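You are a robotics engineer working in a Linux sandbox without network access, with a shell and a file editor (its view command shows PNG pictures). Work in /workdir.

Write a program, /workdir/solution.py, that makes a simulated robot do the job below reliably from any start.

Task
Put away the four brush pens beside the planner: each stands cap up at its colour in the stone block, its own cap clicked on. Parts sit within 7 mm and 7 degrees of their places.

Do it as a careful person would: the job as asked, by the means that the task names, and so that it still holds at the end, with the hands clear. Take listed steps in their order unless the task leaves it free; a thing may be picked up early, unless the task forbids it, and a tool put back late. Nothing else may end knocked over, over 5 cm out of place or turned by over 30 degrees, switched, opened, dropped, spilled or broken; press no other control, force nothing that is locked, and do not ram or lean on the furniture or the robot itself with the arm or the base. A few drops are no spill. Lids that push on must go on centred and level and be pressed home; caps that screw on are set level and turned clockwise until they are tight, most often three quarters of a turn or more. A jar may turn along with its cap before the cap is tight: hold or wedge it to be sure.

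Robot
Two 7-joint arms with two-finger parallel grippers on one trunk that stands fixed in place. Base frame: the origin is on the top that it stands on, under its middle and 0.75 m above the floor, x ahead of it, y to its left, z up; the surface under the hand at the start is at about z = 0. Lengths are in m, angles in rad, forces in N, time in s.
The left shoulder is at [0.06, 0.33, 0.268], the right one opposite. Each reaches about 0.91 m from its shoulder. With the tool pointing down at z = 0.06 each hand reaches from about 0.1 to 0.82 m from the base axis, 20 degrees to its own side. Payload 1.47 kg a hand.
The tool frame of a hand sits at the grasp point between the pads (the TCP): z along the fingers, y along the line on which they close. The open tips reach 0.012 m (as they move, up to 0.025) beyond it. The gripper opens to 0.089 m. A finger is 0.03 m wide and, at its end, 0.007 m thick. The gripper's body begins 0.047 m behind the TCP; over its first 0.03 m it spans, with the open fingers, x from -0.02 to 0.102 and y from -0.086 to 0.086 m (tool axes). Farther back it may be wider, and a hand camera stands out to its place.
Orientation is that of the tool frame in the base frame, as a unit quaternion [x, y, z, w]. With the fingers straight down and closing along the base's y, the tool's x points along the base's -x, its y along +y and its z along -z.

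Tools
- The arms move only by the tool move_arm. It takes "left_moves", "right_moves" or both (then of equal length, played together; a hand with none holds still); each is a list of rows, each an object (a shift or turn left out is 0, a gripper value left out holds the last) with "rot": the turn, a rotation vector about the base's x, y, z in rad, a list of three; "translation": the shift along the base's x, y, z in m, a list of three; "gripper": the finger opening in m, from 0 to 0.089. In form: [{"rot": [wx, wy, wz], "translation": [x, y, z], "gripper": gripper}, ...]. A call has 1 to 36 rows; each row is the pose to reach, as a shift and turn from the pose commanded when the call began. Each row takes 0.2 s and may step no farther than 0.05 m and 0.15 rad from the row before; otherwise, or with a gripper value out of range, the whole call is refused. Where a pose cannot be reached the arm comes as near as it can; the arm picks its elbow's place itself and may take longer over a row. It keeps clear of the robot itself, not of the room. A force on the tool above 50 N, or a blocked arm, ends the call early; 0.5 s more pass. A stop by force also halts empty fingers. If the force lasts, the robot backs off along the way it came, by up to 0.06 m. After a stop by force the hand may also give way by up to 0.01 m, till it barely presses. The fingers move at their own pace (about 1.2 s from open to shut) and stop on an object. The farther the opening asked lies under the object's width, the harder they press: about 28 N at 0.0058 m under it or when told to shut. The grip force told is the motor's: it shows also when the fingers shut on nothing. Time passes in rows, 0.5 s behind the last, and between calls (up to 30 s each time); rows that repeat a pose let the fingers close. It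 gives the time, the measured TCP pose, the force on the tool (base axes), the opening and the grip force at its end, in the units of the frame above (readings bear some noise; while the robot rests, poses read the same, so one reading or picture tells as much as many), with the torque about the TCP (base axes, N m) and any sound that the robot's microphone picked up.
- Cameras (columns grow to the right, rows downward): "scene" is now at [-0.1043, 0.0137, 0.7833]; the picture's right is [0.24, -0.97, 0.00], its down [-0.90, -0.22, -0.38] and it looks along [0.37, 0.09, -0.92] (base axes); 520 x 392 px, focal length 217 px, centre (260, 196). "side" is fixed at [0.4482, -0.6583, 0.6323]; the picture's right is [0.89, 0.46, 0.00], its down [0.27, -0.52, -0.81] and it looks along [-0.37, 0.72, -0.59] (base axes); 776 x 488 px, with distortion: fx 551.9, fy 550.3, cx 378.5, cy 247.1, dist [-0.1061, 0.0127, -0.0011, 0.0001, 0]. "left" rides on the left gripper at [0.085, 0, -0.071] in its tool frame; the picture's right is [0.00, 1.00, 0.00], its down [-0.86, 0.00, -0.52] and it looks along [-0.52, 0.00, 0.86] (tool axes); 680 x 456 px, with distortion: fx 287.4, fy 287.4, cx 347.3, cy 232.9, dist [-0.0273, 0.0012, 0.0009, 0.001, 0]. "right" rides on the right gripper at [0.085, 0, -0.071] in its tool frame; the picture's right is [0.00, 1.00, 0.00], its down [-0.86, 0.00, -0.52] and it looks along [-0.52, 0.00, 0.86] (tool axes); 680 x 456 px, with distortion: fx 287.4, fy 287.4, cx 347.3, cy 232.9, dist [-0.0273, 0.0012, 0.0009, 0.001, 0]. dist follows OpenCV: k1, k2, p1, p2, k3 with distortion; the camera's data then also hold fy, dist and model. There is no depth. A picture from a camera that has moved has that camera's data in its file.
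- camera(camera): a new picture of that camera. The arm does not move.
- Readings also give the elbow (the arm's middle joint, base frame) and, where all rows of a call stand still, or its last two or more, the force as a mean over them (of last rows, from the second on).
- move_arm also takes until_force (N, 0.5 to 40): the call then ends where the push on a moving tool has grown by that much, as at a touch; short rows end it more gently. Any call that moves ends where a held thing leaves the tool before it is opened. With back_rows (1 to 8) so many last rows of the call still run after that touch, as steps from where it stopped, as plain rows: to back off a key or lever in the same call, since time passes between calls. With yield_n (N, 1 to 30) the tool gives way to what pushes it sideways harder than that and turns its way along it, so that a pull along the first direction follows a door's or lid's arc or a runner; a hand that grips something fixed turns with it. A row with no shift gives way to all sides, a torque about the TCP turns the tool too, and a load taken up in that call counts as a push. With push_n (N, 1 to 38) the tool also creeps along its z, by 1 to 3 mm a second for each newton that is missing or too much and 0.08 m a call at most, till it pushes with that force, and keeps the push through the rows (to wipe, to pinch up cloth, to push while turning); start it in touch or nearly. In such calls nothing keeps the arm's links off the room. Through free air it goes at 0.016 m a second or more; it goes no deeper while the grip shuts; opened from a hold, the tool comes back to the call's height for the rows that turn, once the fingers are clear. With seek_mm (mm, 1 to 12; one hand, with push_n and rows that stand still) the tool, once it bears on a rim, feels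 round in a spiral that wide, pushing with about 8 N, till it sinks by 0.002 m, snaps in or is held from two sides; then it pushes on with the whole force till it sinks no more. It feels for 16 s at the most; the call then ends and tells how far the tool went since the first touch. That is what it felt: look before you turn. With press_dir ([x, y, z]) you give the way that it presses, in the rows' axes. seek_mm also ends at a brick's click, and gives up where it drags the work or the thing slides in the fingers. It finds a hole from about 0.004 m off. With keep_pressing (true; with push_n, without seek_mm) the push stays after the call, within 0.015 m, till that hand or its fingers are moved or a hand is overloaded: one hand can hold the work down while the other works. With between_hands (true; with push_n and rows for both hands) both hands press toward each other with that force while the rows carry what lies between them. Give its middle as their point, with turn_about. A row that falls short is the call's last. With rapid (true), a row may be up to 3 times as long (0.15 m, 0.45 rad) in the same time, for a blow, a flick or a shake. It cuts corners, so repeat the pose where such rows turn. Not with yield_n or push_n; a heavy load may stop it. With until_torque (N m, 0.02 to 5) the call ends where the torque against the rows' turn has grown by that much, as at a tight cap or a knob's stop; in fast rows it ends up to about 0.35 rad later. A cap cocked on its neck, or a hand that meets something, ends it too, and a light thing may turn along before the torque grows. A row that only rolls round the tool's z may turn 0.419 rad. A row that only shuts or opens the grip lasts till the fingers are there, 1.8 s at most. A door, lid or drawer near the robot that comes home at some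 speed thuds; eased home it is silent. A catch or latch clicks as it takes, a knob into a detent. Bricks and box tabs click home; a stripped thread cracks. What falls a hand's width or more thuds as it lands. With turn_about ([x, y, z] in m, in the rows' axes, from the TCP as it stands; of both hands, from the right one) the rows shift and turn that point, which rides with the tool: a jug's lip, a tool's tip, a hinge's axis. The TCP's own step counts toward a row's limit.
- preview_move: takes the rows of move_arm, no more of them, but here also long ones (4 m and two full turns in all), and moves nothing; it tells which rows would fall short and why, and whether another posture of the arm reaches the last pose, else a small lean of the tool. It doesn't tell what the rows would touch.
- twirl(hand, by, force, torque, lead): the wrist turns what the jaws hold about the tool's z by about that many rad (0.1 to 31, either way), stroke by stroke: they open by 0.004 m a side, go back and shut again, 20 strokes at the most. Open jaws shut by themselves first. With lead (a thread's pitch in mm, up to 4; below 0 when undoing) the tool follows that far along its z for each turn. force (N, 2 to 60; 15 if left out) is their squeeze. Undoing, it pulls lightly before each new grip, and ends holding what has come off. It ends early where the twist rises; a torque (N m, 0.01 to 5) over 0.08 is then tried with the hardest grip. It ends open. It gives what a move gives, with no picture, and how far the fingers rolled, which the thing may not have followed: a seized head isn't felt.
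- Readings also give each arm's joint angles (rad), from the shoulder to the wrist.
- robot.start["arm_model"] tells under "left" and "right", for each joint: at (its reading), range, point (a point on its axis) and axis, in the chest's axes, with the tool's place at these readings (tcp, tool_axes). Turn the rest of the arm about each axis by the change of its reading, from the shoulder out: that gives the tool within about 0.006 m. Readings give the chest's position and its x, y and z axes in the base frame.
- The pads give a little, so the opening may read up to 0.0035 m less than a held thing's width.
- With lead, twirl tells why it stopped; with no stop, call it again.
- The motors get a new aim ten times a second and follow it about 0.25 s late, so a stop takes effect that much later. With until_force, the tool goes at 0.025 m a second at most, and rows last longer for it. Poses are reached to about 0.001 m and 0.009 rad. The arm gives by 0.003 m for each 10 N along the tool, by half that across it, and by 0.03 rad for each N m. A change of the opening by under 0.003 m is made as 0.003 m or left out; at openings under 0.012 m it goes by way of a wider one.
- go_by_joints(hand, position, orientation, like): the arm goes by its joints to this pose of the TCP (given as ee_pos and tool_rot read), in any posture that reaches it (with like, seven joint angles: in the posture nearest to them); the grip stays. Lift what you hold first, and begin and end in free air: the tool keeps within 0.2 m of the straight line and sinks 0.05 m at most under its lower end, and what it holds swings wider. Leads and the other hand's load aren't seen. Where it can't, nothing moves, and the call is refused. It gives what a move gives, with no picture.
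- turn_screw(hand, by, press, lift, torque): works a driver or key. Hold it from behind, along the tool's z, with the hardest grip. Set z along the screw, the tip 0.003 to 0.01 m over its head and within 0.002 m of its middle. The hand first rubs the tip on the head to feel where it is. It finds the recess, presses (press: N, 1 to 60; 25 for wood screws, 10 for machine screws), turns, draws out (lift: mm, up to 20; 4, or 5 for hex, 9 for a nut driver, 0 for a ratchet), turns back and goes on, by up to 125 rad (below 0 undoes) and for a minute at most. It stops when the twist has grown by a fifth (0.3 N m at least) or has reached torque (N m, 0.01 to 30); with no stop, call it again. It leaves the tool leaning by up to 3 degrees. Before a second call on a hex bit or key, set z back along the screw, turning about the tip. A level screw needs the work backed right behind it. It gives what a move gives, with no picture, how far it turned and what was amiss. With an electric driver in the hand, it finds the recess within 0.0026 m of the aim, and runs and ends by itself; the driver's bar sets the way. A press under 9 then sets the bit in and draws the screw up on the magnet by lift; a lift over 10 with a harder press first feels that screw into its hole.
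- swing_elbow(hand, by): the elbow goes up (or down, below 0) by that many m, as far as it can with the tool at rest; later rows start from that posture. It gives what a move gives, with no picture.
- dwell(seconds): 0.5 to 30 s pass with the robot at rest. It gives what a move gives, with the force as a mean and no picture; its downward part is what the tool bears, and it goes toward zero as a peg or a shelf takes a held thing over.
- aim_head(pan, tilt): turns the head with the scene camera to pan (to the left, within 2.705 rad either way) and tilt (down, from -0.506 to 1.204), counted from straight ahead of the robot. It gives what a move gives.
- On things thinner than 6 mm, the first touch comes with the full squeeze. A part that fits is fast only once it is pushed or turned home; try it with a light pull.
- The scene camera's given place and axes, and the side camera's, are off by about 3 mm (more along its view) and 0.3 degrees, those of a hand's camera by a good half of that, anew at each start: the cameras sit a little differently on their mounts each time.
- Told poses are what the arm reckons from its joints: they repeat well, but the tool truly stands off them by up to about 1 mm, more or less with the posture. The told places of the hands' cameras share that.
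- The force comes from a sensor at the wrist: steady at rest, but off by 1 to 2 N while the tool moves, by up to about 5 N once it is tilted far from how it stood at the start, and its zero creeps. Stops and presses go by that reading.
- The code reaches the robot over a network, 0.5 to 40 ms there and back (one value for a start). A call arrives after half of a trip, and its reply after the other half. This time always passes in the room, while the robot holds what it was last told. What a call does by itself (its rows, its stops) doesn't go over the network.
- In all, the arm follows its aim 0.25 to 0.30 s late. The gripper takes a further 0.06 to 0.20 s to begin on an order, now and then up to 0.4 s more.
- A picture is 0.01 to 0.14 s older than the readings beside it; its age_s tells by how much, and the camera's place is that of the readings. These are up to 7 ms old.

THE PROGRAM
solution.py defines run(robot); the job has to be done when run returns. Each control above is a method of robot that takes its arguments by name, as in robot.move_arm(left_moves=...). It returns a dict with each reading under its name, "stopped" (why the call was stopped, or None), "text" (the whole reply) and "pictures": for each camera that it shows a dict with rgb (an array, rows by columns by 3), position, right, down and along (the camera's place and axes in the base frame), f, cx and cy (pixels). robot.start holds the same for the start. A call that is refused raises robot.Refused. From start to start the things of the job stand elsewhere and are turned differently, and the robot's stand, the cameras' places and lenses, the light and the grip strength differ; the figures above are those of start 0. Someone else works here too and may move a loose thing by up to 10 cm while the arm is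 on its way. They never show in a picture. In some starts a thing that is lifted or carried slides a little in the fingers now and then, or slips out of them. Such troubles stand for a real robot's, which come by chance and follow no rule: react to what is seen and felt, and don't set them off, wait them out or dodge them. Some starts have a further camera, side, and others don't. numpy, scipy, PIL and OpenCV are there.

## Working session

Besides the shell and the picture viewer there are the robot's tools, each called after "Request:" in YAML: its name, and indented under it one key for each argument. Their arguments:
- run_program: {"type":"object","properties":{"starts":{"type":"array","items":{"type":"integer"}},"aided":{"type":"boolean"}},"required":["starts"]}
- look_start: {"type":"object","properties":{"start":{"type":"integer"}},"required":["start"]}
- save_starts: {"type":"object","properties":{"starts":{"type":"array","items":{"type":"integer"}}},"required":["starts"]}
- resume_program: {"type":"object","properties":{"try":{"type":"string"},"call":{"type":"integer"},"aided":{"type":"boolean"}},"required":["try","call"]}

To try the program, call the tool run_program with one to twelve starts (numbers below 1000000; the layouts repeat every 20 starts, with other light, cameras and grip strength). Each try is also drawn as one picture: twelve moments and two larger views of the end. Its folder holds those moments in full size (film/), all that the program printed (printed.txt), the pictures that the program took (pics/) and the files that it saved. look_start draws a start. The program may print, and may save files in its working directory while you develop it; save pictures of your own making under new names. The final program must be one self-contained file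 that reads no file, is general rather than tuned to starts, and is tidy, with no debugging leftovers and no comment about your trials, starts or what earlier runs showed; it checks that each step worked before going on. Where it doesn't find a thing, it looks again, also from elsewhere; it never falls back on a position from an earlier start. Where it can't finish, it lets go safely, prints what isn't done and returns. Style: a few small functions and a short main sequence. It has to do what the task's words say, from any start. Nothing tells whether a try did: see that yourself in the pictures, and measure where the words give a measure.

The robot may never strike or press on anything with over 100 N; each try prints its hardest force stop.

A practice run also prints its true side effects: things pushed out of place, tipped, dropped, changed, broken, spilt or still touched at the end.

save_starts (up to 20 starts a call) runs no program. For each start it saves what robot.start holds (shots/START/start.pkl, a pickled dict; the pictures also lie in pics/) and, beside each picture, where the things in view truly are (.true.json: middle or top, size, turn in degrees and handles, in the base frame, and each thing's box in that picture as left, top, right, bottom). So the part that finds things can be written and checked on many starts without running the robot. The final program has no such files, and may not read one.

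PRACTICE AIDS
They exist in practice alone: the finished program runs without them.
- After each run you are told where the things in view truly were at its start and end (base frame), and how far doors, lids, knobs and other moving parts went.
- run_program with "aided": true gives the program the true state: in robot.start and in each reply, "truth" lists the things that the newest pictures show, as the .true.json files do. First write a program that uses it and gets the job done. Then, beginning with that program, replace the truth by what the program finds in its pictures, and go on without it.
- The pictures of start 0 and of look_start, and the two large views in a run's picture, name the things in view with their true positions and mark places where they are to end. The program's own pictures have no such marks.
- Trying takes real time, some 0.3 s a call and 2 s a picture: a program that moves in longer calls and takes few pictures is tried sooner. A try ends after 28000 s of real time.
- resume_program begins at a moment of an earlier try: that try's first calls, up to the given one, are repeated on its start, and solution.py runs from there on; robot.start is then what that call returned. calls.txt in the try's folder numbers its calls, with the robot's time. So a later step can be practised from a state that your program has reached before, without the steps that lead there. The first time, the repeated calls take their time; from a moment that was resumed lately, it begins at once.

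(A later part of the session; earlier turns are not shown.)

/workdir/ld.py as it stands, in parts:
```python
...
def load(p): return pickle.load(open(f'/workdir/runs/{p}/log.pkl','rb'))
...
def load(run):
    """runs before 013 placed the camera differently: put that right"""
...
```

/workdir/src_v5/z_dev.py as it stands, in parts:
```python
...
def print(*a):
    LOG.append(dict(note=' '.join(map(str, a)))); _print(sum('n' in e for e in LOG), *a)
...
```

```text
truly, at the start (base frame, m): stone pen block middle [0.226, -0.133, 0.028], turned -97.0 degrees; ochre brush pen middle [0.287, 0.274, 0.005], turned -93.0 degrees; sand brush pen middle [0.324, 0.31, 0.005], turned -114.0 degrees; sage brush pen middle [0.436, -0.061, 0.017], turned 11.0 degrees; rose brush pen middle [0.339, -0.193, 0.005], turned 150.0 degrees; ochre pen cap middle [0.206, 0.145, 0.006], turned -90.0 degrees; sand pen cap middle [0.251, -0.285, 0.006], turned -90.0 degrees; sage pen cap middle [0.345, 0.095, 0.017], turned 148.0 degrees; rose pen cap middle [0.202, 0.204, 0.006], turned -94.0 degrees; blush highlighter cap middle [0.669, -0.213, 0.122], turned 0.0 degrees; sepia fineliner cap middle [0.669, -0.187, 0.122], turned 0.0 degrees; black fineliner cap middle [0.669, -0.161, 0.122], turned 0.0 degrees; binder clip lever middle [0.485, -0.038, 0.015], turned to 31.4 degrees (shut 0.0, open 68.0); left calendar page middle [0.404, 0.16, 0.012], its own corners [[0.288, 0.195, 0.014], [0.327, 0.063, 0.009], [0.523, 0.123, 0.009], [0.481, 0.255, 0.014]], 100% lying open; planner cover middle [0.404, 0.162, 0.007], turned to 177.9 degrees (shut 0.0, open 180.0); wire binder clip middle [0.488, -0.049, 0.002], turned -73.0 degrees
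truly, at the end (base frame, m): stone pen block middle [0.226, -0.133, 0.028], turned -97.0 degrees; ochre brush pen middle [0.241, -0.065, 0.102], turned 141.0 degrees; sand brush pen middle [0.236, -0.11, 0.102], turned 61.0 degrees; sage brush pen middle [0.23, -0.156, 0.102], turned 110.0 degrees; rose brush pen middle [0.225, -0.201, 0.102], turned -68.0 degrees; ochre pen cap middle [0.241, -0.065, 0.177], turned -106.0 degrees; sand pen cap middle [0.236, -0.11, 0.177], turned -70.0 degrees; sage pen cap middle [0.23, -0.156, 0.177], turned -79.0 degrees; rose pen cap middle [0.225, -0.201, 0.177], turned -73.0 degrees; print key middle [0.316, -0.582, 0.039], slid to -0.0 (shut 0.0, open 0.002); shopping card middle [0.34, 0.78, 0.0], its own corners [[0.308, 0.835, 0.0], [0.299, 0.731, 0.0], [0.372, 0.724, 0.0], [0.382, 0.829, 0.0]], 100% lying open; swatch card middle [0.26, 0.6, 0.0], its own corners [[0.216, 0.647, 0.0], [0.231, 0.543, 0.0], [0.304, 0.553, 0.0], [0.289, 0.657, 0.0]], 100% lying open; label printer's power key middle [0.316, -0.534, 0.039], slid to -0.0 (shut 0.0, open 0.002); ink pad lid middle [0.399, 0.6, 0.014], turned to -0.0 degrees (shut 0.0, open 175.0); label printer middle [0.36, -0.56, 0.018], turned -90.0 degrees; cassette flap middle [0.39, -0.56, 0.035], turned to -0.0 degrees (shut 0.0, open 110.0)
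truly, parts that move: binder clip lever turns from 0 (shut) to 68 (open) degrees: 31.4 at the start, 31.4 to 31.4 on the way, 31.4 at the end; planner cover turns from 0 (shut) to 180 (open) degrees: 177.9 at the start, 177.9 to 177.9 on the way, 177.9 at the end; cassette flap turns from 0 (shut) to 110 (open) degrees: -0 at the start, -0 to -0 on the way, -0 at the end; label printer's power key slides from 0 (shut) to 2 (open) mm: -0 at the start, -0 to -0 on the way, -0 at the end; print key slides from 0 (shut) to 2 (open) mm: -0 at the start, -0 to -0 on the way, -0 at the end; binder clip lever turns from 0 (shut) to 67 (open) degrees: 32.4 at the start, 31.9 to 32.7 on the way, 31.9 at the end; ink pad lid turns from 0 (shut) to 175 (open) degrees: -0 at the start, -0 to -0 on the way, -0 at the end; punch plunger slides from 0 (shut) to 7 (open) mm: -0 at the start, -0 to -0 on the way, -0 at the end

start 107: the program ran to its end; ended at 433 s after 274 calls; force stops 0; side effects: none; picture: runs/025_start107/film.png
truly, at the start (base frame, m): stone pen block middle [0.188, -0.151, 0.028], turned -106.0 degrees; ochre brush pen middle [0.287, 0.224, 0.005], turned -93.0 degrees; sand brush pen middle [0.305, 0.265, 0.005], turned -111.0 degrees; sage brush pen middle [0.446, -0.119, 0.017], turned 5.0 degrees; rose brush pen middle [0.348, -0.229, 0.005], turned 153.0 degrees; ochre pen cap middle [0.206, 0.095, 0.006], turned -90.0 degrees; sand pen cap middle [0.26, -0.333, 0.006], turned -87.0 degrees; sage pen cap middle [0.372, 0.046, 0.017], turned 142.0 degrees; rose pen cap middle [0.192, 0.16, 0.006], turned -91.0 degrees; left calendar page middle [0.438, 0.104, 0.012], its own corners [[0.326, 0.152, 0.014], [0.351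, 0.016, 0.009], [0.552, 0.055, 0.009], [0.524, 0.19, 0.014]], 100% lying open; planner cover middle [0.438, 0.106, 0.007], turned to 177.9 degrees (shut 0.0, open 180.0); binder clip lever middle [0.423, 0.172, 0.015], turned to 32.4 degrees (shut 0.0, open 67.0); bookmark ribbon middle [0.317, 0.016, 0.002], its own corners [[0.349, 0.017, 0.006], [0.348, 0.025, 0.006], [0.283, 0.016, 0.0], [0.284, 0.008, 0.0]], 100% lying open; right calendar page middle [0.465, -0.033, 0.013], its own corners [[0.351, 0.016, 0.009], [0.379, -0.119, 0.014], [0.577, -0.081, 0.014], [0.552, 0.055, 0.009]], 100% lying open; wire binder clip middle [0.421, 0.183, 0.002], turned 98.0 degrees; planner middle [0.467, -0.037, 0.007], turned -79.0 degrees
truly, at the end (base frame, m): stone pen block middle [0.188, -0.151, 0.028], turned -106.0 degrees; ochre brush pen middle [0.213, -0.086, 0.102], turned 139.0 degrees; sand brush pen middle [0.201, -0.131, 0.102], turned 80.0 degrees; sage brush pen middle [0.188, -0.175, 0.102], turned 102.0 degrees; rose brush pen middle [0.176, -0.219, 0.102], turned -91.0 degrees; ochre pen cap middle [0.213, -0.086, 0.177], turned -60.0 degrees; sand pen cap middle [0.201, -0.131, 0.177], turned -60.0 degrees; sage pen cap middle [0.188, -0.175, 0.177], turned -78.0 degrees; rose pen cap middle [0.176, -0.219, 0.177], turned -100.0 degrees; print key middle [0.316, -0.632, 0.039], slid to -0.0 (shut 0.0, open 0.002); shopping card middle [0.34, 0.73, 0.0], its own corners [[0.308, 0.785, 0.0], [0.299, 0.681, 0.0], [0.372, 0.674, 0.0], [0.382, 0.779, 0.0]], 100% lying open; label printer's power key middle [0.316, -0.584, 0.039], slid to -0.0 (shut 0.0, open 0.002); label printer middle [0.36, -0.61, 0.018], turned -90.0 degrees; cassette flap middle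 [0.39, -0.61, 0.035], turned to -0.0 degrees (shut 0.0, open 110.0); misspelt label middle [0.245, -0.59, 0.0], turned -66.0 degrees; punch plunger middle [0.492, 0.75, 0.043], slid to -0.0 (shut 0.0, open 0.007)
truly, parts that move: planner cover turns from 0 (shut) to 180 (open) degrees: 177.9 at the start, 177.9 to 178 on the way, 177.9 at the end; binder clip lever turns from 0 (shut) to 67 (open) degrees: 32.4 at the start, 32 to 33.8 on the way, 32.2 at the end; cassette flap turns from 0 (shut) to 110 (open) degrees: -0 at the start, -0 to -0 on the way, -0 at the end; label printer's power key slides from 0 (shut) to 2 (open) mm: -0 at the start, -0 to -0 on the way, -0 at the end; print key slides from 0 (shut) to 2 (open) mm: -0 at the start, -0 to -0 on the way, -0 at the end; binder clip lever turns from 0 (shut) to 68 (open) degrees: 31.4 at the start, 31.4 to 31.4 on the way, 31.4 at the end; punch plunger slides from 0 (shut) to 7 (open) mm: -0 at the start, -0 to -0 on the way, -0 at the end; ink pad lid turns from 0 (shut) to 175 (open) degrees: -0 at the start, -0 to -0 on the way, -0 at the end

start 108: the program ran to its end; ended at 458 s after 280 calls; force stops 0; side effects: none; picture: runs/025_start108/film.png
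truly, at the start (base frame, m): stone pen block middle [0.203, -0.109, 0.028], turned -71.0 degrees; ochre brush pen middle [0.287, 0.274, 0.005], turned -93.0 degrees; sand brush pen middle [0.324, 0.31, 0.005], turned -114.0 degrees; sage brush pen middle [0.473, -0.065, 0.017], turned 21.0 degrees; rose brush pen middle [0.366, -0.187, 0.005], turned 157.0 degrees; ochre pen cap middle [0.206, 0.145, 0.006], turned -90.0 degrees; sand pen cap middle [0.251, -0.285, 0.006], turned -90.0 degrees; sage pen cap middle [0.356, 0.074, 0.017], turned 158.0 degrees; rose pen cap middle [0.186, 0.192, 0.006], turned -87.0 degrees; blush highlighter cap middle [0.669, -0.213, 0.122], turned 0.0 degrees; sepia fineliner cap middle [0.669, -0.187, 0.122], turned 0.0 degrees; black fineliner cap middle [0.669, -0.161, 0.122], turned 0.0 degrees; left calendar page middle [0.404, 0.147, 0.012], its own corners [[0.283, 0.163, 0.014], [0.344, 0.039, 0.009], [0.527, 0.131, 0.009], [0.464, 0.253, 0.014]], 100% lying open; planner cover middle [0.403, 0.15, 0.007], turned to 177.9 degrees (shut 0.0, open 180.0); HB pencil middle [0.516, -0.385, 0.004], turned -90.0 degrees; binder clip lever middle [0.371, 0.209, 0.015], turned to 32.3 degrees (shut 0.0, open 67.0)
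truly, at the end (base frame, m): stone pen block middle [0.203, -0.109, 0.028], turned -71.0 degrees; ochre brush pen middle [0.187, -0.041, 0.102], turned 150.0 degrees; sand brush pen middle [0.202, -0.085, 0.102], turned 121.0 degrees; sage brush pen middle [0.217, -0.128, 0.102], turned 140.0 degrees; rose brush pen middle [0.232, -0.172, 0.102], turned -59.0 degrees; ochre pen cap middle [0.187, -0.041, 0.177], turned -29.0 degrees; sand pen cap middle [0.202, -0.085, 0.177], turned -90.0 degrees; sage pen cap middle [0.217, -0.128, 0.177], turned -68.0 degrees; rose pen cap middle [0.231, -0.173, 0.177], turned -70.0 degrees; print key middle [0.316, -0.582, 0.039], slid to -0.0 (shut 0.0, open 0.002); shopping card middle [0.34, 0.78, 0.0], its own corners [[0.308, 0.835, 0.0], [0.299, 0.731, 0.0], [0.372, 0.724, 0.0], [0.382, 0.829, 0.0]], 100% lying open; swatch card middle [0.26, 0.6, 0.0], its own corners [[0.216, 0.647, 0.0], [0.231, 0.543, 0.0], [0.304, 0.553, 0.0], [0.289, 0.657, 0.0]], 100% lying open; label printer's power key middle [0.316, -0.534, 0.039], slid to -0.0 (shut 0.0, open 0.002); label printer middle [0.36, -0.56, 0.018], turned -90.0 degrees; ink pad lid middle [0.399, 0.6, 0.014], turned to -0.0 degrees (shut 0.0, open 175.0); cassette flap middle [0.39, -0.56, 0.035], turned to -0.0 degrees (shut 0.0, open 110.0)
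truly, parts that move: planner cover turns from 0 (shut) to 180 (open) degrees: 177.9 at the start, 177.9 to 177.9 on the way, 177.9 at the end; binder clip lever turns from 0 (shut) to 67 (open) degrees: 32.3 at the start, 31.9 to 34.2 on the way, 32.4 at the end; cassette flap turns from 0 (shut) to 110 (open) degrees: -0 at the start, -0 to -0 on the way, -0 at the end; label printer's power key slides from 0 (shut) to 2 (open) mm: -0 at the start, -0 to -0 on the way, -0 at the end; print key slides from 0 (shut) to 2 (open) mm: -0 at the start, -0 to -0 on the way, -0 at the end; binder clip lever turns from 0 (shut) to 68 (open) degrees: 31.4 at the start, 31.4 to 31.4 on the way, 31.4 at the end; ink pad lid turns from 0 (shut) to 175 (open) degrees: -0 at the start, -0 to -0 on the way, -0 at the end; planner spine turns from -2 (shut) to 93 (open) degrees: 89 at the start, 89 to 89 on the way, 89 at the end

start 109: the program ran to its end; ended at 450 s after 281 calls; force stops 0; side effects: none; picture: runs/025_start109/film.png
truly, at the start (base frame, m): stone pen block middle [0.189, -0.027, 0.028], turned -96.0 degrees; ochre brush pen middle [0.284, 0.373, 0.005], turned -94.0 degrees; sand brush pen middle [0.324, 0.41, 0.005], turned -114.0 degrees; sage brush pen middle [0.445, 0.026, 0.017], turned 18.0 degrees; rose brush pen middle [0.35, -0.1, 0.005], turned 152.0 degrees; ochre pen cap middle [0.2, 0.245, 0.006], turned -91.0 degrees; sand pen cap middle [0.251, -0.185, 0.006], turned -90.0 degrees; sage pen cap middle [0.334, 0.17, 0.017], turned 156.0 degrees; rose pen cap middle [0.2, 0.292, 0.006], turned -92.0 degrees; swatch card middle [0.26, 0.7, 0.0], its own corners [[0.216, 0.747, 0.0], [0.231, 0.643, 0.0], [0.304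, 0.653, 0.0], [0.289, 0.757, 0.0]], 100% lying open; ink pad lid middle [0.399, 0.7, 0.014], turned to -0.0 degrees (shut 0.0, open 175.0); sepia ink pad middle [0.4, 0.7, 0.006], turned -90.0 degrees; 'done' stamp middle [0.479, 0.642, 0.017], turned -57.0 degrees; sepia fineliner cap middle [0.669, -0.087, 0.122], turned 0.0 degrees; black fineliner cap middle [0.669, -0.061, 0.122], turned 0.0 degrees; 'to do' stamp middle [0.488, 0.752, 0.017], turned -78.0 degrees
truly, at the end (base frame, m): stone pen block middle [0.189, -0.027, 0.028], turned -96.0 degrees; ochre brush pen middle [0.203, 0.041, 0.102], turned 120.0 degrees; sand brush pen middle [0.198, -0.006, 0.102], turned 69.0 degrees; sage brush pen middle [0.193, -0.051, 0.102], turned 111.0 degrees; rose brush pen middle [0.189, -0.097, 0.102], turned -102.0 degrees; ochre pen cap middle [0.203, 0.041, 0.177], turned -70.0 degrees; sand pen cap middle [0.198, -0.006, 0.177], turned -110.0 degrees; sage pen cap middle [0.193, -0.051, 0.177], turned -70.0 degrees; rose pen cap middle [0.189, -0.097, 0.177], turned -89.0 degrees; swatch card middle [0.26, 0.7, 0.0], its own corners [[0.216, 0.747, 0.0], [0.231, 0.643, 0.0], [0.304, 0.653, 0.0], [0.289, 0.757, 0.0]], 100% lying open; ink pad lid middle [0.399, 0.7, 0.014], turned to -0.0 degrees (shut 0.0, open 175.0); shopping card middle [0.34, 0.88, 0.0], its own corners [[0.308, 0.935, 0.0], [0.299, 0.831, 0.0], [0.372, 0.824, 0.0], [0.382, 0.929, 0.0]], 100% lying open; 'to do' stamp middle [0.488, 0.752, 0.017], turned -78.0 degrees; 'done' stamp middle [0.479, 0.642, 0.017], turned -57.0 degrees; print key middle [0.316, -0.482, 0.039], slid to -0.0 (shut 0.0, open 0.002); 'goals' stamp middle [0.512, 0.704, 0.017], turned -111.0 degrees
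truly, parts that move: ink pad lid turns from 0 (shut) to 175 (open) degrees: -0 at the start, -0 to -0 on the way, -0 at the end; print key slides from 0 (shut) to 2 (open) mm: -0 at the start, -0 to -0 on the way, -0 at the end; cassette flap turns from 0 (shut) to 110 (open) degrees: -0 at the start, -0 to -0 on the way, -0 at the end; label printer's power key slides from 0 (shut) to 2 (open) mm: -0 at the start, -0 to -0 on the way, -0 at the end; binder clip lever turns from 0 (shut) to 68 (open) degrees: 31.4 at the start, 31.4 to 31.4 on the way, 31.4 at the end; planner cover turns from 0 (shut) to 180 (open) degrees: 177.9 at the start, 177.9 to 177.9 on the way, 177.9 at the end; binder clip lever turns from 0 (shut) to 67 (open) degrees: 32.5 at the start, 32.2 to 33.7 on the way, 33 at the end

start 110: the program ran to its end; ended at 427 s after 269 calls; force stops 0; side effects: none; picture: runs/025_start110/film.png
truly, at the start (base frame, m): stone pen block middle [0.184, -0.021, 0.028], turned -73.0 degrees; ochre brush pen middle [0.287, 0.325, 0.005], turned -93.0 degrees; sand brush pen middle [0.324, 0.36, 0.005], turned -114.0 degrees; sage brush pen middle [0.431, -0.016, 0.017], turned 16.0 degrees; rose brush pen middle [0.368, -0.132, 0.005], turned 156.0 degrees; ochre pen cap middle [0.206, 0.195, 0.006], turned -90.0 degrees; sand pen cap middle [0.251, -0.235, 0.006], turned -90.0 degrees; sage pen cap middle [0.327, 0.132, 0.017], turned 153.0 degrees; rose pen cap middle [0.191, 0.248, 0.006], turned -88.0 degrees; binder clip lever middle [0.353, 0.265, 0.015], turned to 32.3 degrees (shut 0.0, open 67.0); binder clip lever middle [0.478, 0.011, 0.015], turned to 31.4 degrees (shut 0.0, open 68.0); left calendar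 page middle [0.381, 0.201, 0.012], its own corners [[0.262, 0.227, 0.014], [0.311, 0.098, 0.009], [0.502, 0.175, 0.009], [0.449, 0.302, 0.014]], 100% lying open; planner cover middle [0.38, 0.204, 0.007], turned to 177.9 degrees (shut 0.0, open 180.0); black fineliner cap middle [0.669, -0.111, 0.122], turned 0.0 degrees; sepia fineliner cap middle [0.669, -0.137, 0.122], turned 0.0 degrees; blush highlighter cap middle [0.669, -0.163, 0.122], turned 0.0 degrees
truly, at the end (base frame, m): stone pen block middle [0.184, -0.021, 0.028], turned -73.0 degrees; ochre brush pen middle [0.172, 0.047, 0.102], turned 121.0 degrees; sand brush pen middle [0.185, 0.002, 0.102], turned 79.0 degrees; sage brush pen middle [0.198, -0.041, 0.102], turned 90.0 degrees; rose brush pen middle [0.211, -0.085, 0.102], turned -100.0 degrees; ochre pen cap middle [0.172, 0.047, 0.177], turned -60.0 degrees; sand pen cap middle [0.185, 0.002, 0.177], turned -92.0 degrees; sage pen cap middle [0.198, -0.041, 0.177], turned -119.0 degrees; rose pen cap middle [0.211, -0.085, 0.177], turned -119.0 degrees; swatch card middle [0.26, 0.65, 0.0], its own corners [[0.216, 0.697, 0.0], [0.231, 0.593, 0.0], [0.304, 0.603, 0.0], [0.289, 0.707, 0.0]], 100% lying open; shopping card middle [0.34, 0.83, 0.0], its own corners [[0.308, 0.886, 0.0], [0.299, 0.781, 0.0], [0.372, 0.774, 0.0], [0.381, 0.879, 0.0]], 100% lying open; ink pad lid middle [0.399, 0.65, 0.014], turned to -0.0 degrees (shut 0.0, open 175.0); sepia ink pad middle [0.4, 0.65, 0.006], turned -90.0 degrees; print key middle [0.316, -0.532, 0.039], slid to -0.0 (shut 0.0, open 0.002); 'to do' stamp middle [0.488, 0.702, 0.017], turned -78.0 degrees; punch plunger middle [0.492, 0.85, 0.043], slid to -0.0 (shut 0.0, open 0.007)
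truly, parts that move: binder clip lever turns from 0 (shut) to 67 (open) degrees: 32.3 at the start, 32.3 to 32.3 on the way, 32.3 at the end; binder clip lever turns from 0 (shut) to 68 (open) degrees: 31.4 at the start, 31.4 to 31.4 on the way, 31.4 at the end; planner cover turns from 0 (shut) to 180 (open) degrees: 177.9 at the start, 177.9 to 177.9 on the way, 177.9 at the end; print key slides from 0 (shut) to 2 (open) mm: -0 at the start, -0 to -0 on the way, -0 at the end; label printer's power key slides from 0 (shut) to 2 (open) mm: -0 at the start, -0 to -0 on the way, -0 at the end; cassette flap turns from 0 (shut) to 110 (open) degrees: -0 at the start, -0 to -0 on the way, -0 at the end; binder clip lever turns from 0 (shut) to 67 (open) degrees: 32.3 at the start, 31.6 to 32.6 on the way, 32.1 at the end; binder clip lever turns from 0 (shut) to 68 (open) degrees: 31.4 at the start, 31.4 to 31.4 on the way, 31.4 at the end

start 111: the program ran to its end; ended at 450 s after 273 calls; force stops 0; side effects: none; picture: runs/025_start111/film.png
truly, at the start (base frame, m): stone pen block middle [0.189, -0.101, 0.028], turned -95.0 degrees; ochre brush pen middle [0.287, 0.274, 0.005], turned -93.0 degrees; sand brush pen middle [0.324, 0.31, 0.005], turned -114.0 degrees; sage brush pen middle [0.442, -0.06, 0.017], turned 12.0 degrees; rose brush pen middle [0.356, -0.179, 0.005], turned 151.0 degrees; ochre pen cap middle [0.206, 0.145, 0.006], turned -90.0 degrees; sand pen cap middle [0.251, -0.285, 0.006], turned -90.0 degrees; sage pen cap middle [0.348, 0.095, 0.017], turned 149.0 degrees; rose pen cap middle [0.213, 0.215, 0.006], turned -93.0 degrees; left calendar page middle [0.407, 0.161, 0.012], its own corners [[0.291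, 0.195, 0.014], [0.331, 0.063, 0.009], [0.526, 0.125, 0.009], [0.483, 0.256, 0.014]], 100% lying open; planner cover middle [0.407, 0.163, 0.007], turned to 177.9 degrees (shut 0.0, open 180.0); binder clip lever middle [0.384, 0.227, 0.015], turned to 32.5 degrees (shut 0.0, open 67.0); wire binder clip middle [0.381, 0.237, 0.002], turned 105.0 degrees; right calendar page middle [0.45, 0.028, 0.013], its own corners [[0.331, 0.063, 0.009], [0.375, -0.068, 0.014], [0.567, -0.006, 0.014], [0.526, 0.125, 0.009]], 100% lying open; planner middle [0.453, 0.024, 0.007], turned -72.0 degrees; olive highlighter cap middle [0.429, 0.305, 0.006], turned 67.0 degrees
truly, at the end (base frame, m): stone pen block middle [0.189, -0.101, 0.028], turned -95.0 degrees; ochre brush pen middle [0.202, -0.033, 0.102], turned 140.0 degrees; sand brush pen middle [0.198, -0.079, 0.102], turned 79.0 degrees; sage brush pen middle [0.193, -0.125, 0.102], turned 112.0 degrees; rose brush pen middle [0.19, -0.17, 0.102], turned -90.0 degrees; ochre pen cap middle [0.202, -0.033, 0.177], turned -50.0 degrees; sand pen cap middle [0.198, -0.079, 0.177], turned -80.0 degrees; sage pen cap middle [0.193, -0.125, 0.177], turned -40.0 degrees; rose pen cap middle [0.19, -0.17, 0.177], turned -89.0 degrees; shopping card middle [0.34, 0.78, 0.0], its own corners [[0.308, 0.835, 0.0], [0.299, 0.731, 0.0], [0.372, 0.724, 0.0], [0.382, 0.829, 0.0]], 100% lying open; print key middle [0.316, -0.582, 0.039], slid to -0.0 (shut 0.0, open 0.002); swatch card middle [0.26, 0.6, 0.0], its own corners [[0.216, 0.647, 0.0], [0.231, 0.543, 0.0], [0.304, 0.553, 0.0], [0.289, 0.657, 0.0]], 100% lying open; label printer's power key middle [0.316, -0.534, 0.039], slid to -0.0 (shut 0.0, open 0.002); ink pad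 lid middle [0.399, 0.6, 0.014], turned to -0.0 degrees (shut 0.0, open 175.0); label printer middle [0.36, -0.56, 0.018], turned -90.0 degrees; cassette flap middle [0.39, -0.56, 0.035], turned to -0.0 degrees (shut 0.0, open 110.0)
truly, parts that move: planner cover turns from 0 (shut) to 180 (open) degrees: 177.9 at the start, 177.9 to 177.9 on the way, 177.9 at the end; binder clip lever turns from 0 (shut) to 67 (open) degrees: 32.5 at the start, 32.2 to 34 on the way, 32.3 at the end; cassette flap turns from 0 (shut) to 110 (open) degrees: -0 at the start, -0 to -0 on the way, -0 at the end; print key slides from 0 (shut) to 2 (open) mm: -0 at the start, -0 to -0 on the way, -0 at the end; label printer's power key slides from 0 (shut) to 2 (open) mm: -0 at the start, -0 to -0 on the way, -0 at the end; binder clip lever turns from 0 (shut) to 68 (open) degrees: 31.4 at the start, 31.4 to 31.4 on the way, 31.4 at the end; ink pad lid turns from 0 (shut) to 175 (open) degrees: -0 at the start, -0 to -0 on the way, -0 at the end; punch plunger slides from 0 (shut) to 7 (open) mm: -0 at the start, -0 to -0 on the way, -0 at the end
```

```bash
cd /workdir; md5sum solution.py; for d in runs/025_start*; do echo "$d: snaps $(grep -c -i snap $d/calls.txt) thuds $(grep -c -i thud $d/calls.txt) | $(cat $d/printed.txt | tr '\n' ' ' | cut -c1-300)"; done; ls runs/025_start103 runs/025_start103/film; head -c 600 runs/025_start103/calls.txt
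```

```text
e3782ebf3c95e4b9ea72add3d0572c6b  solution.py
runs/025_start100: snaps 0 thuds 0 | 
runs/025_start101: snaps 0 thuds 0 | 
runs/025_start102: snaps 0 thuds 0 | 
runs/025_start103: snaps 0 thuds 0 | 
runs/025_start104: snaps 0 thuds 0 | 
runs/025_start105: snaps 0 thuds 0 | 
runs/025_start106: snaps 0 thuds 0 | 
runs/025_start107: snaps 0 thuds 0 | 
runs/025_start108: snaps 0 thuds 0 | 
runs/025_start109: snaps 0 thuds 0 | 
runs/025_start110: snaps 0 thuds 0 | 
runs/025_start111: snaps 0 thuds 0 | 
runs/025_start103:
calls.txt
film
film.png
pics
printed.txt
solution.py

runs/025_start103/film:
00_0s.png
01_29s.png
02_54s.png
03_82s.png
04_110s.png
05_140s.png
06_172s.png
07_214s.png
08_270s.png
09_336s.png
10_421s.png
11_514s.png
1 1.0 s move_arm
2 1.1 s camera
3 2.0 s move_arm
4 2.1 s camera
5 7.1 s go_by_joints
6 8.5 s go_by_joints
7 8.6 s camera
8 17.4 s go_by_joints
9 19.8 s move_arm
10 19.8 s camera
11 21.0 s move_arm
12 21.1 s camera
13 23.4 s move_arm
14 25.1 s go_by_joints
15 26.9 s move_arm
16 26.9 s camera
17 28.5 s move_arm
18 28.6 s camera
19 31.1 s move_arm
20 35.7 s go_by_joints
21 37.5 s move_arm
22 37.5 s camera
23 38.7 s move_arm
24 38.7 s camera
25 41.5 s move_arm
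26 45.0 s go_by_joints
27 48.5 s go_by_joints
28 50.3 s move_arm
29 50.3 s camera
30 51.5 s move_arm
31 51.6 s camera
32 53.9 s move_arm
33
```

View /workdir/runs/025_start103/film.png

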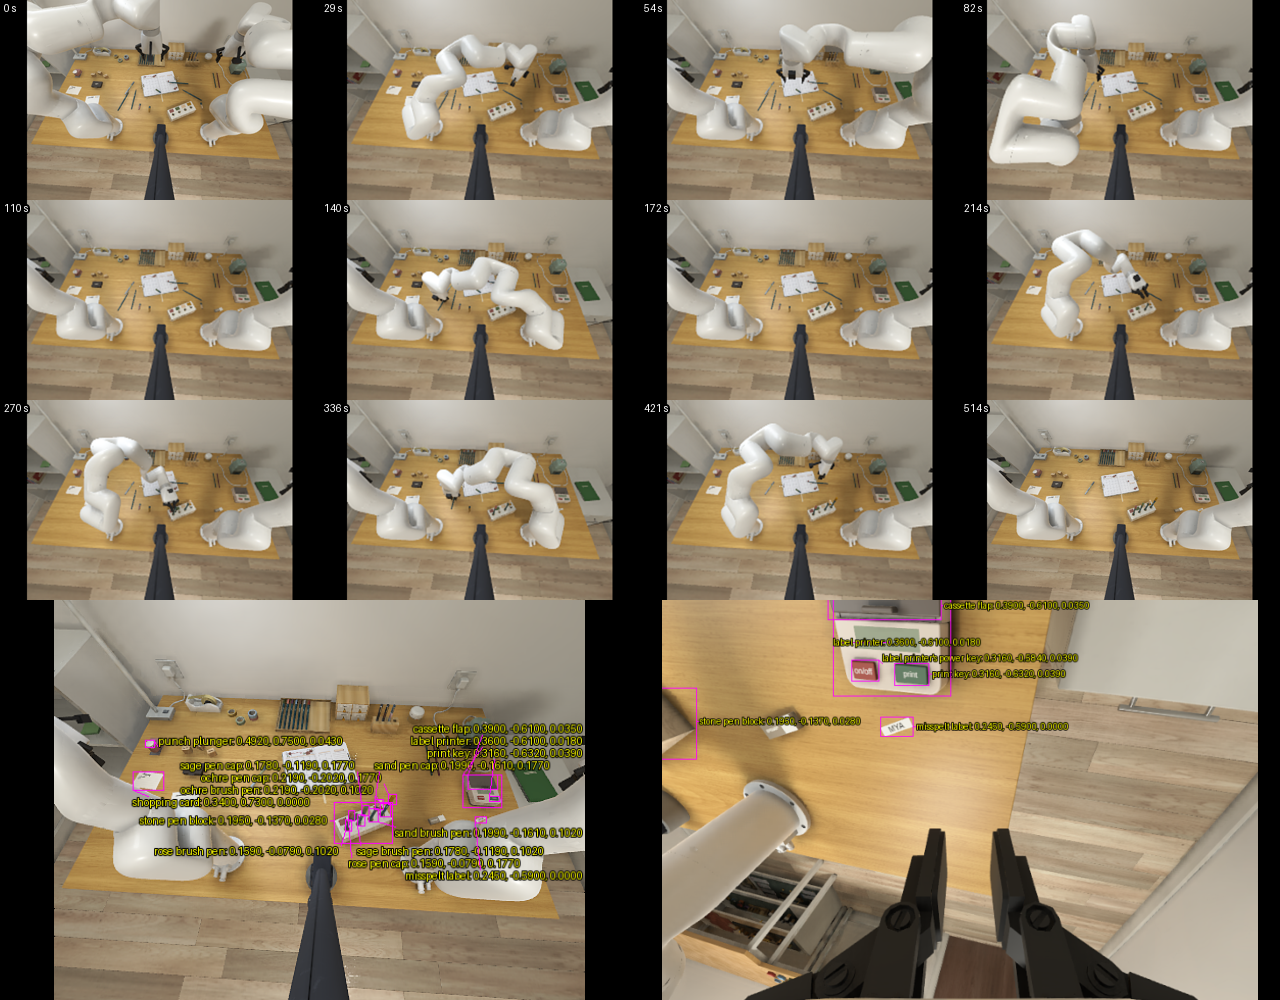

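```bash
cd /workdir && cat > meas.py <<'E'
import numpy as np
# block (x,y,deg), then pens ochre,sand,sage,rose (x,y), then caps
D={100:((.143,-.087,110),[(.161,-.154),(.144,-.111),(.129,-.067),(.114,-.024)],[(.161,-.154),(.144,-.111),(.13,-.067),(.113,-.025)]),
101:((.186,-.125,120),[(.214,-.188),(.191,-.148),(.168,-.108),(.147,-.068)],[(.214,-.188),(.191,-.148),(.168,-.108),(.147,-.068)]),
102:((.184,-.097,109),[(.2,-.165),(.184,-.122),(.169,-.078),(.155,-.034)],[(.199,-.165),(.184,-.122),(.169,-.078),(.155,-.034)]),
103:((.195,-.137,116),[(.219,-.202),(.199,-.161),(.178,-.119),(.159,-.079)],[(.219,-.202),(.199,-.161),(.178,-.119),(.159,-.079)]),
104:((.196,-.228,-76),[(.186,-.16),(.197,-.205),(.208,-.249),(.219,-.294)],[(.186,-.16),(.197,-.205),(.207,-.248),(.219,-.294)]),
105:((.206,-.094,-80),[(.201,-.025),(.209,-.071),(.217,-.116),(.225,-.161)],[(.201,-.025),(.209,-.071),(.217,-.116),(.225,-.161)]),
106:((.226,-.133,-97),[(.241,-.065),(.236,-.11),(.23,-.156),(.225,-.201)],[(.241,-.065),(.236,-.11),(.23,-.156),(.225,-.201)]),
107:((.188,-.151,-106),[(.213,-.086),(.201,-.131),(.188,-.175),(.176,-.219)],[(.213,-.086),(.201,-.131),(.188,-.175),(.176,-.219)]),
108:((.203,-.109,-71),[(.187,-.041),(.202,-.085),(.217,-.128),(.232,-.172)],[(.187,-.041),(.202,-.085),(.217,-.128),(.231,-.173)]),
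109:((.189,-.027,-96),[(.203,.041),(.198,-.006),(.193,-.051),(.189,-.097)],[(.203,.041),(.198,-.006),(.193,-.051),(.189,-.097)]),
110:((.184,-.021,-73),[(.172,.047),(.185,.002),(.198,-.041),(.211,-.085)],[(.172,.047),(.185,.002),(.198,-.041),(.211,-.085)]),
111:((.189,-.101,-95),[(.202,-.033),(.198,-.079),(.193,-.125),(.19,-.17)],[(.202,-.033),(.198,-.079),(.193,-.125),(.19,-.17)])}
for k,((x,y,a),P,C) in D.items():
    a=np.radians(a); r=np.array([np.cos(a),np.sin(a)]); s=np.array([np.sin(a),-np.cos(a)])
    H=np.array([x,y])-0.007*s+np.outer(0.045*(np.arange(4)-1.5),r)
    P,C=np.array(P),np.array(C)
    print(k,'pen off mm',(1e3*np.linalg.norm(P-H,axis=1)).round(1),'cap off',(1e3*np.linalg.norm(C-H,axis=1)).max().round(1),'tilt<=',np.degrees(np.linalg.norm(C-P,axis=1).max()/0.075).round(1))
E
python3 meas.py; ls runs/025_start103/pics | tail -20
```

```text
100 pen off mm [1.9 0.5 1.3 2.1] cap off 1.9 tilt<= 1.1
101 pen off mm [1.1 0.2 1.2 2.2] cap off 2.2 tilt<= 0.0
102 pen off mm [2.  1.6 1.1 1.5] cap off 1.9 tilt<= 0.8
103 pen off mm [1.4 0.8 1.2 0.4] cap off 1.4 tilt<= 0.0
104 pen off mm [0.9 0.6 0.9 2.2] cap off 2.2 tilt<= 1.1
105 pen off mm [1.3 0.4 1.1 1.8] cap off 1.8 tilt<= 0.0
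106 pen off mm [1.9 1.6 0.3 0.3] cap off 1.9 tilt<= 0.0
107 pen off mm [2.1 0.3 0.7 1.2] cap off 2.1 tilt<= 0.0
108 pen off mm [2.  0.5 0.1 1.5] cap off 2.5 tilt<= 1.1
109 pen off mm [1.6 0.7 1.1 2.1] cap off 2.1 tilt<= 0.0
110 pen off mm [1.7 1.  0.9 1.6] cap off 1.7 tilt<= 0.0
111 pen off mm [1.4 0.2 1.4 1.2] cap off 1.4 tilt<= 0.0
300_left.json
300_left.png
310_left.json
310_left.png
312_left.json
312_left.png
319_left.json
319_left.png
323_left.json
323_left.png
326_left.json
326_left.png
328_left.json
328_left.png
330_left.json
330_left.png
334_left.json
334_left.png
339_left.json
339_left.png
```

```bash
cd /workdir && python3 - <<'E'
import glob,cv2,json,numpy as np
from meas import D
tiles=[]
for k,((x,y,a),P,C) in D.items():
    fs=sorted(glob.glob(f'runs/025_start{k}/pics/*.png'))
    best=None
    for f in fs[-14:]:
        j=json.load(open(f[:-4]+'.json'))
        if 'position' not in j: continue
        rel=np.array([x,y,0.1])-np.array(j['position']); d=rel@np.array(j['along'])
        if d<0.1 or j['position'][2]<0.28: continue
        u=j['f']*rel@np.array(j['right'])/d+j['cx']; v=j['f']*rel@np.array(j['down'])/d+j['cy']
        if 0<u<680 and 0<v<456 and np.linalg.norm(rel)<0.36: best=(f,u,v)
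    f,u,v=best; im=cv2.copyMakeBorder(cv2.imread(f),200,200,200,200,0)
    t=im[int(v)+200-160:int(v)+200+160,int(u)+200-170:int(u)+200+170].copy()
    cv2.putText(t,str(k),(4,20),0,0.7,(0,0,255),2); tiles.append(t)
cv2.imwrite('v/final_blocks.png',np.vstack([np.hstack(tiles[i:i+4]) for i in (0,4,8)]))
E
```

```text
100 pen off mm [1.9 0.5 1.3 2.1] cap off 1.9 tilt<= 1.1
101 pen off mm [1.1 0.2 1.2 2.2] cap off 2.2 tilt<= 0.0
102 pen off mm [2.  1.6 1.1 1.5] cap off 1.9 tilt<= 0.8
103 pen off mm [1.4 0.8 1.2 0.4] cap off 1.4 tilt<= 0.0
104 pen off mm [0.9 0.6 0.9 2.2] cap off 2.2 tilt<= 1.1
105 pen off mm [1.3 0.4 1.1 1.8] cap off 1.8 tilt<= 0.0
106 pen off mm [1.9 1.6 0.3 0.3] cap off 1.9 tilt<= 0.0
107 pen off mm [2.1 0.3 0.7 1.2] cap off 2.1 tilt<= 0.0
108 pen off mm [2.  0.5 0.1 1.5] cap off 2.5 tilt<= 1.1
109 pen off mm [1.6 0.7 1.1 2.1] cap off 2.1 tilt<= 0.0
110 pen off mm [1.7 1.  0.9 1.6] cap off 1.7 tilt<= 0.0
111 pen off mm [1.4 0.2 1.4 1.2] cap off 1.4 tilt<= 0.0
```

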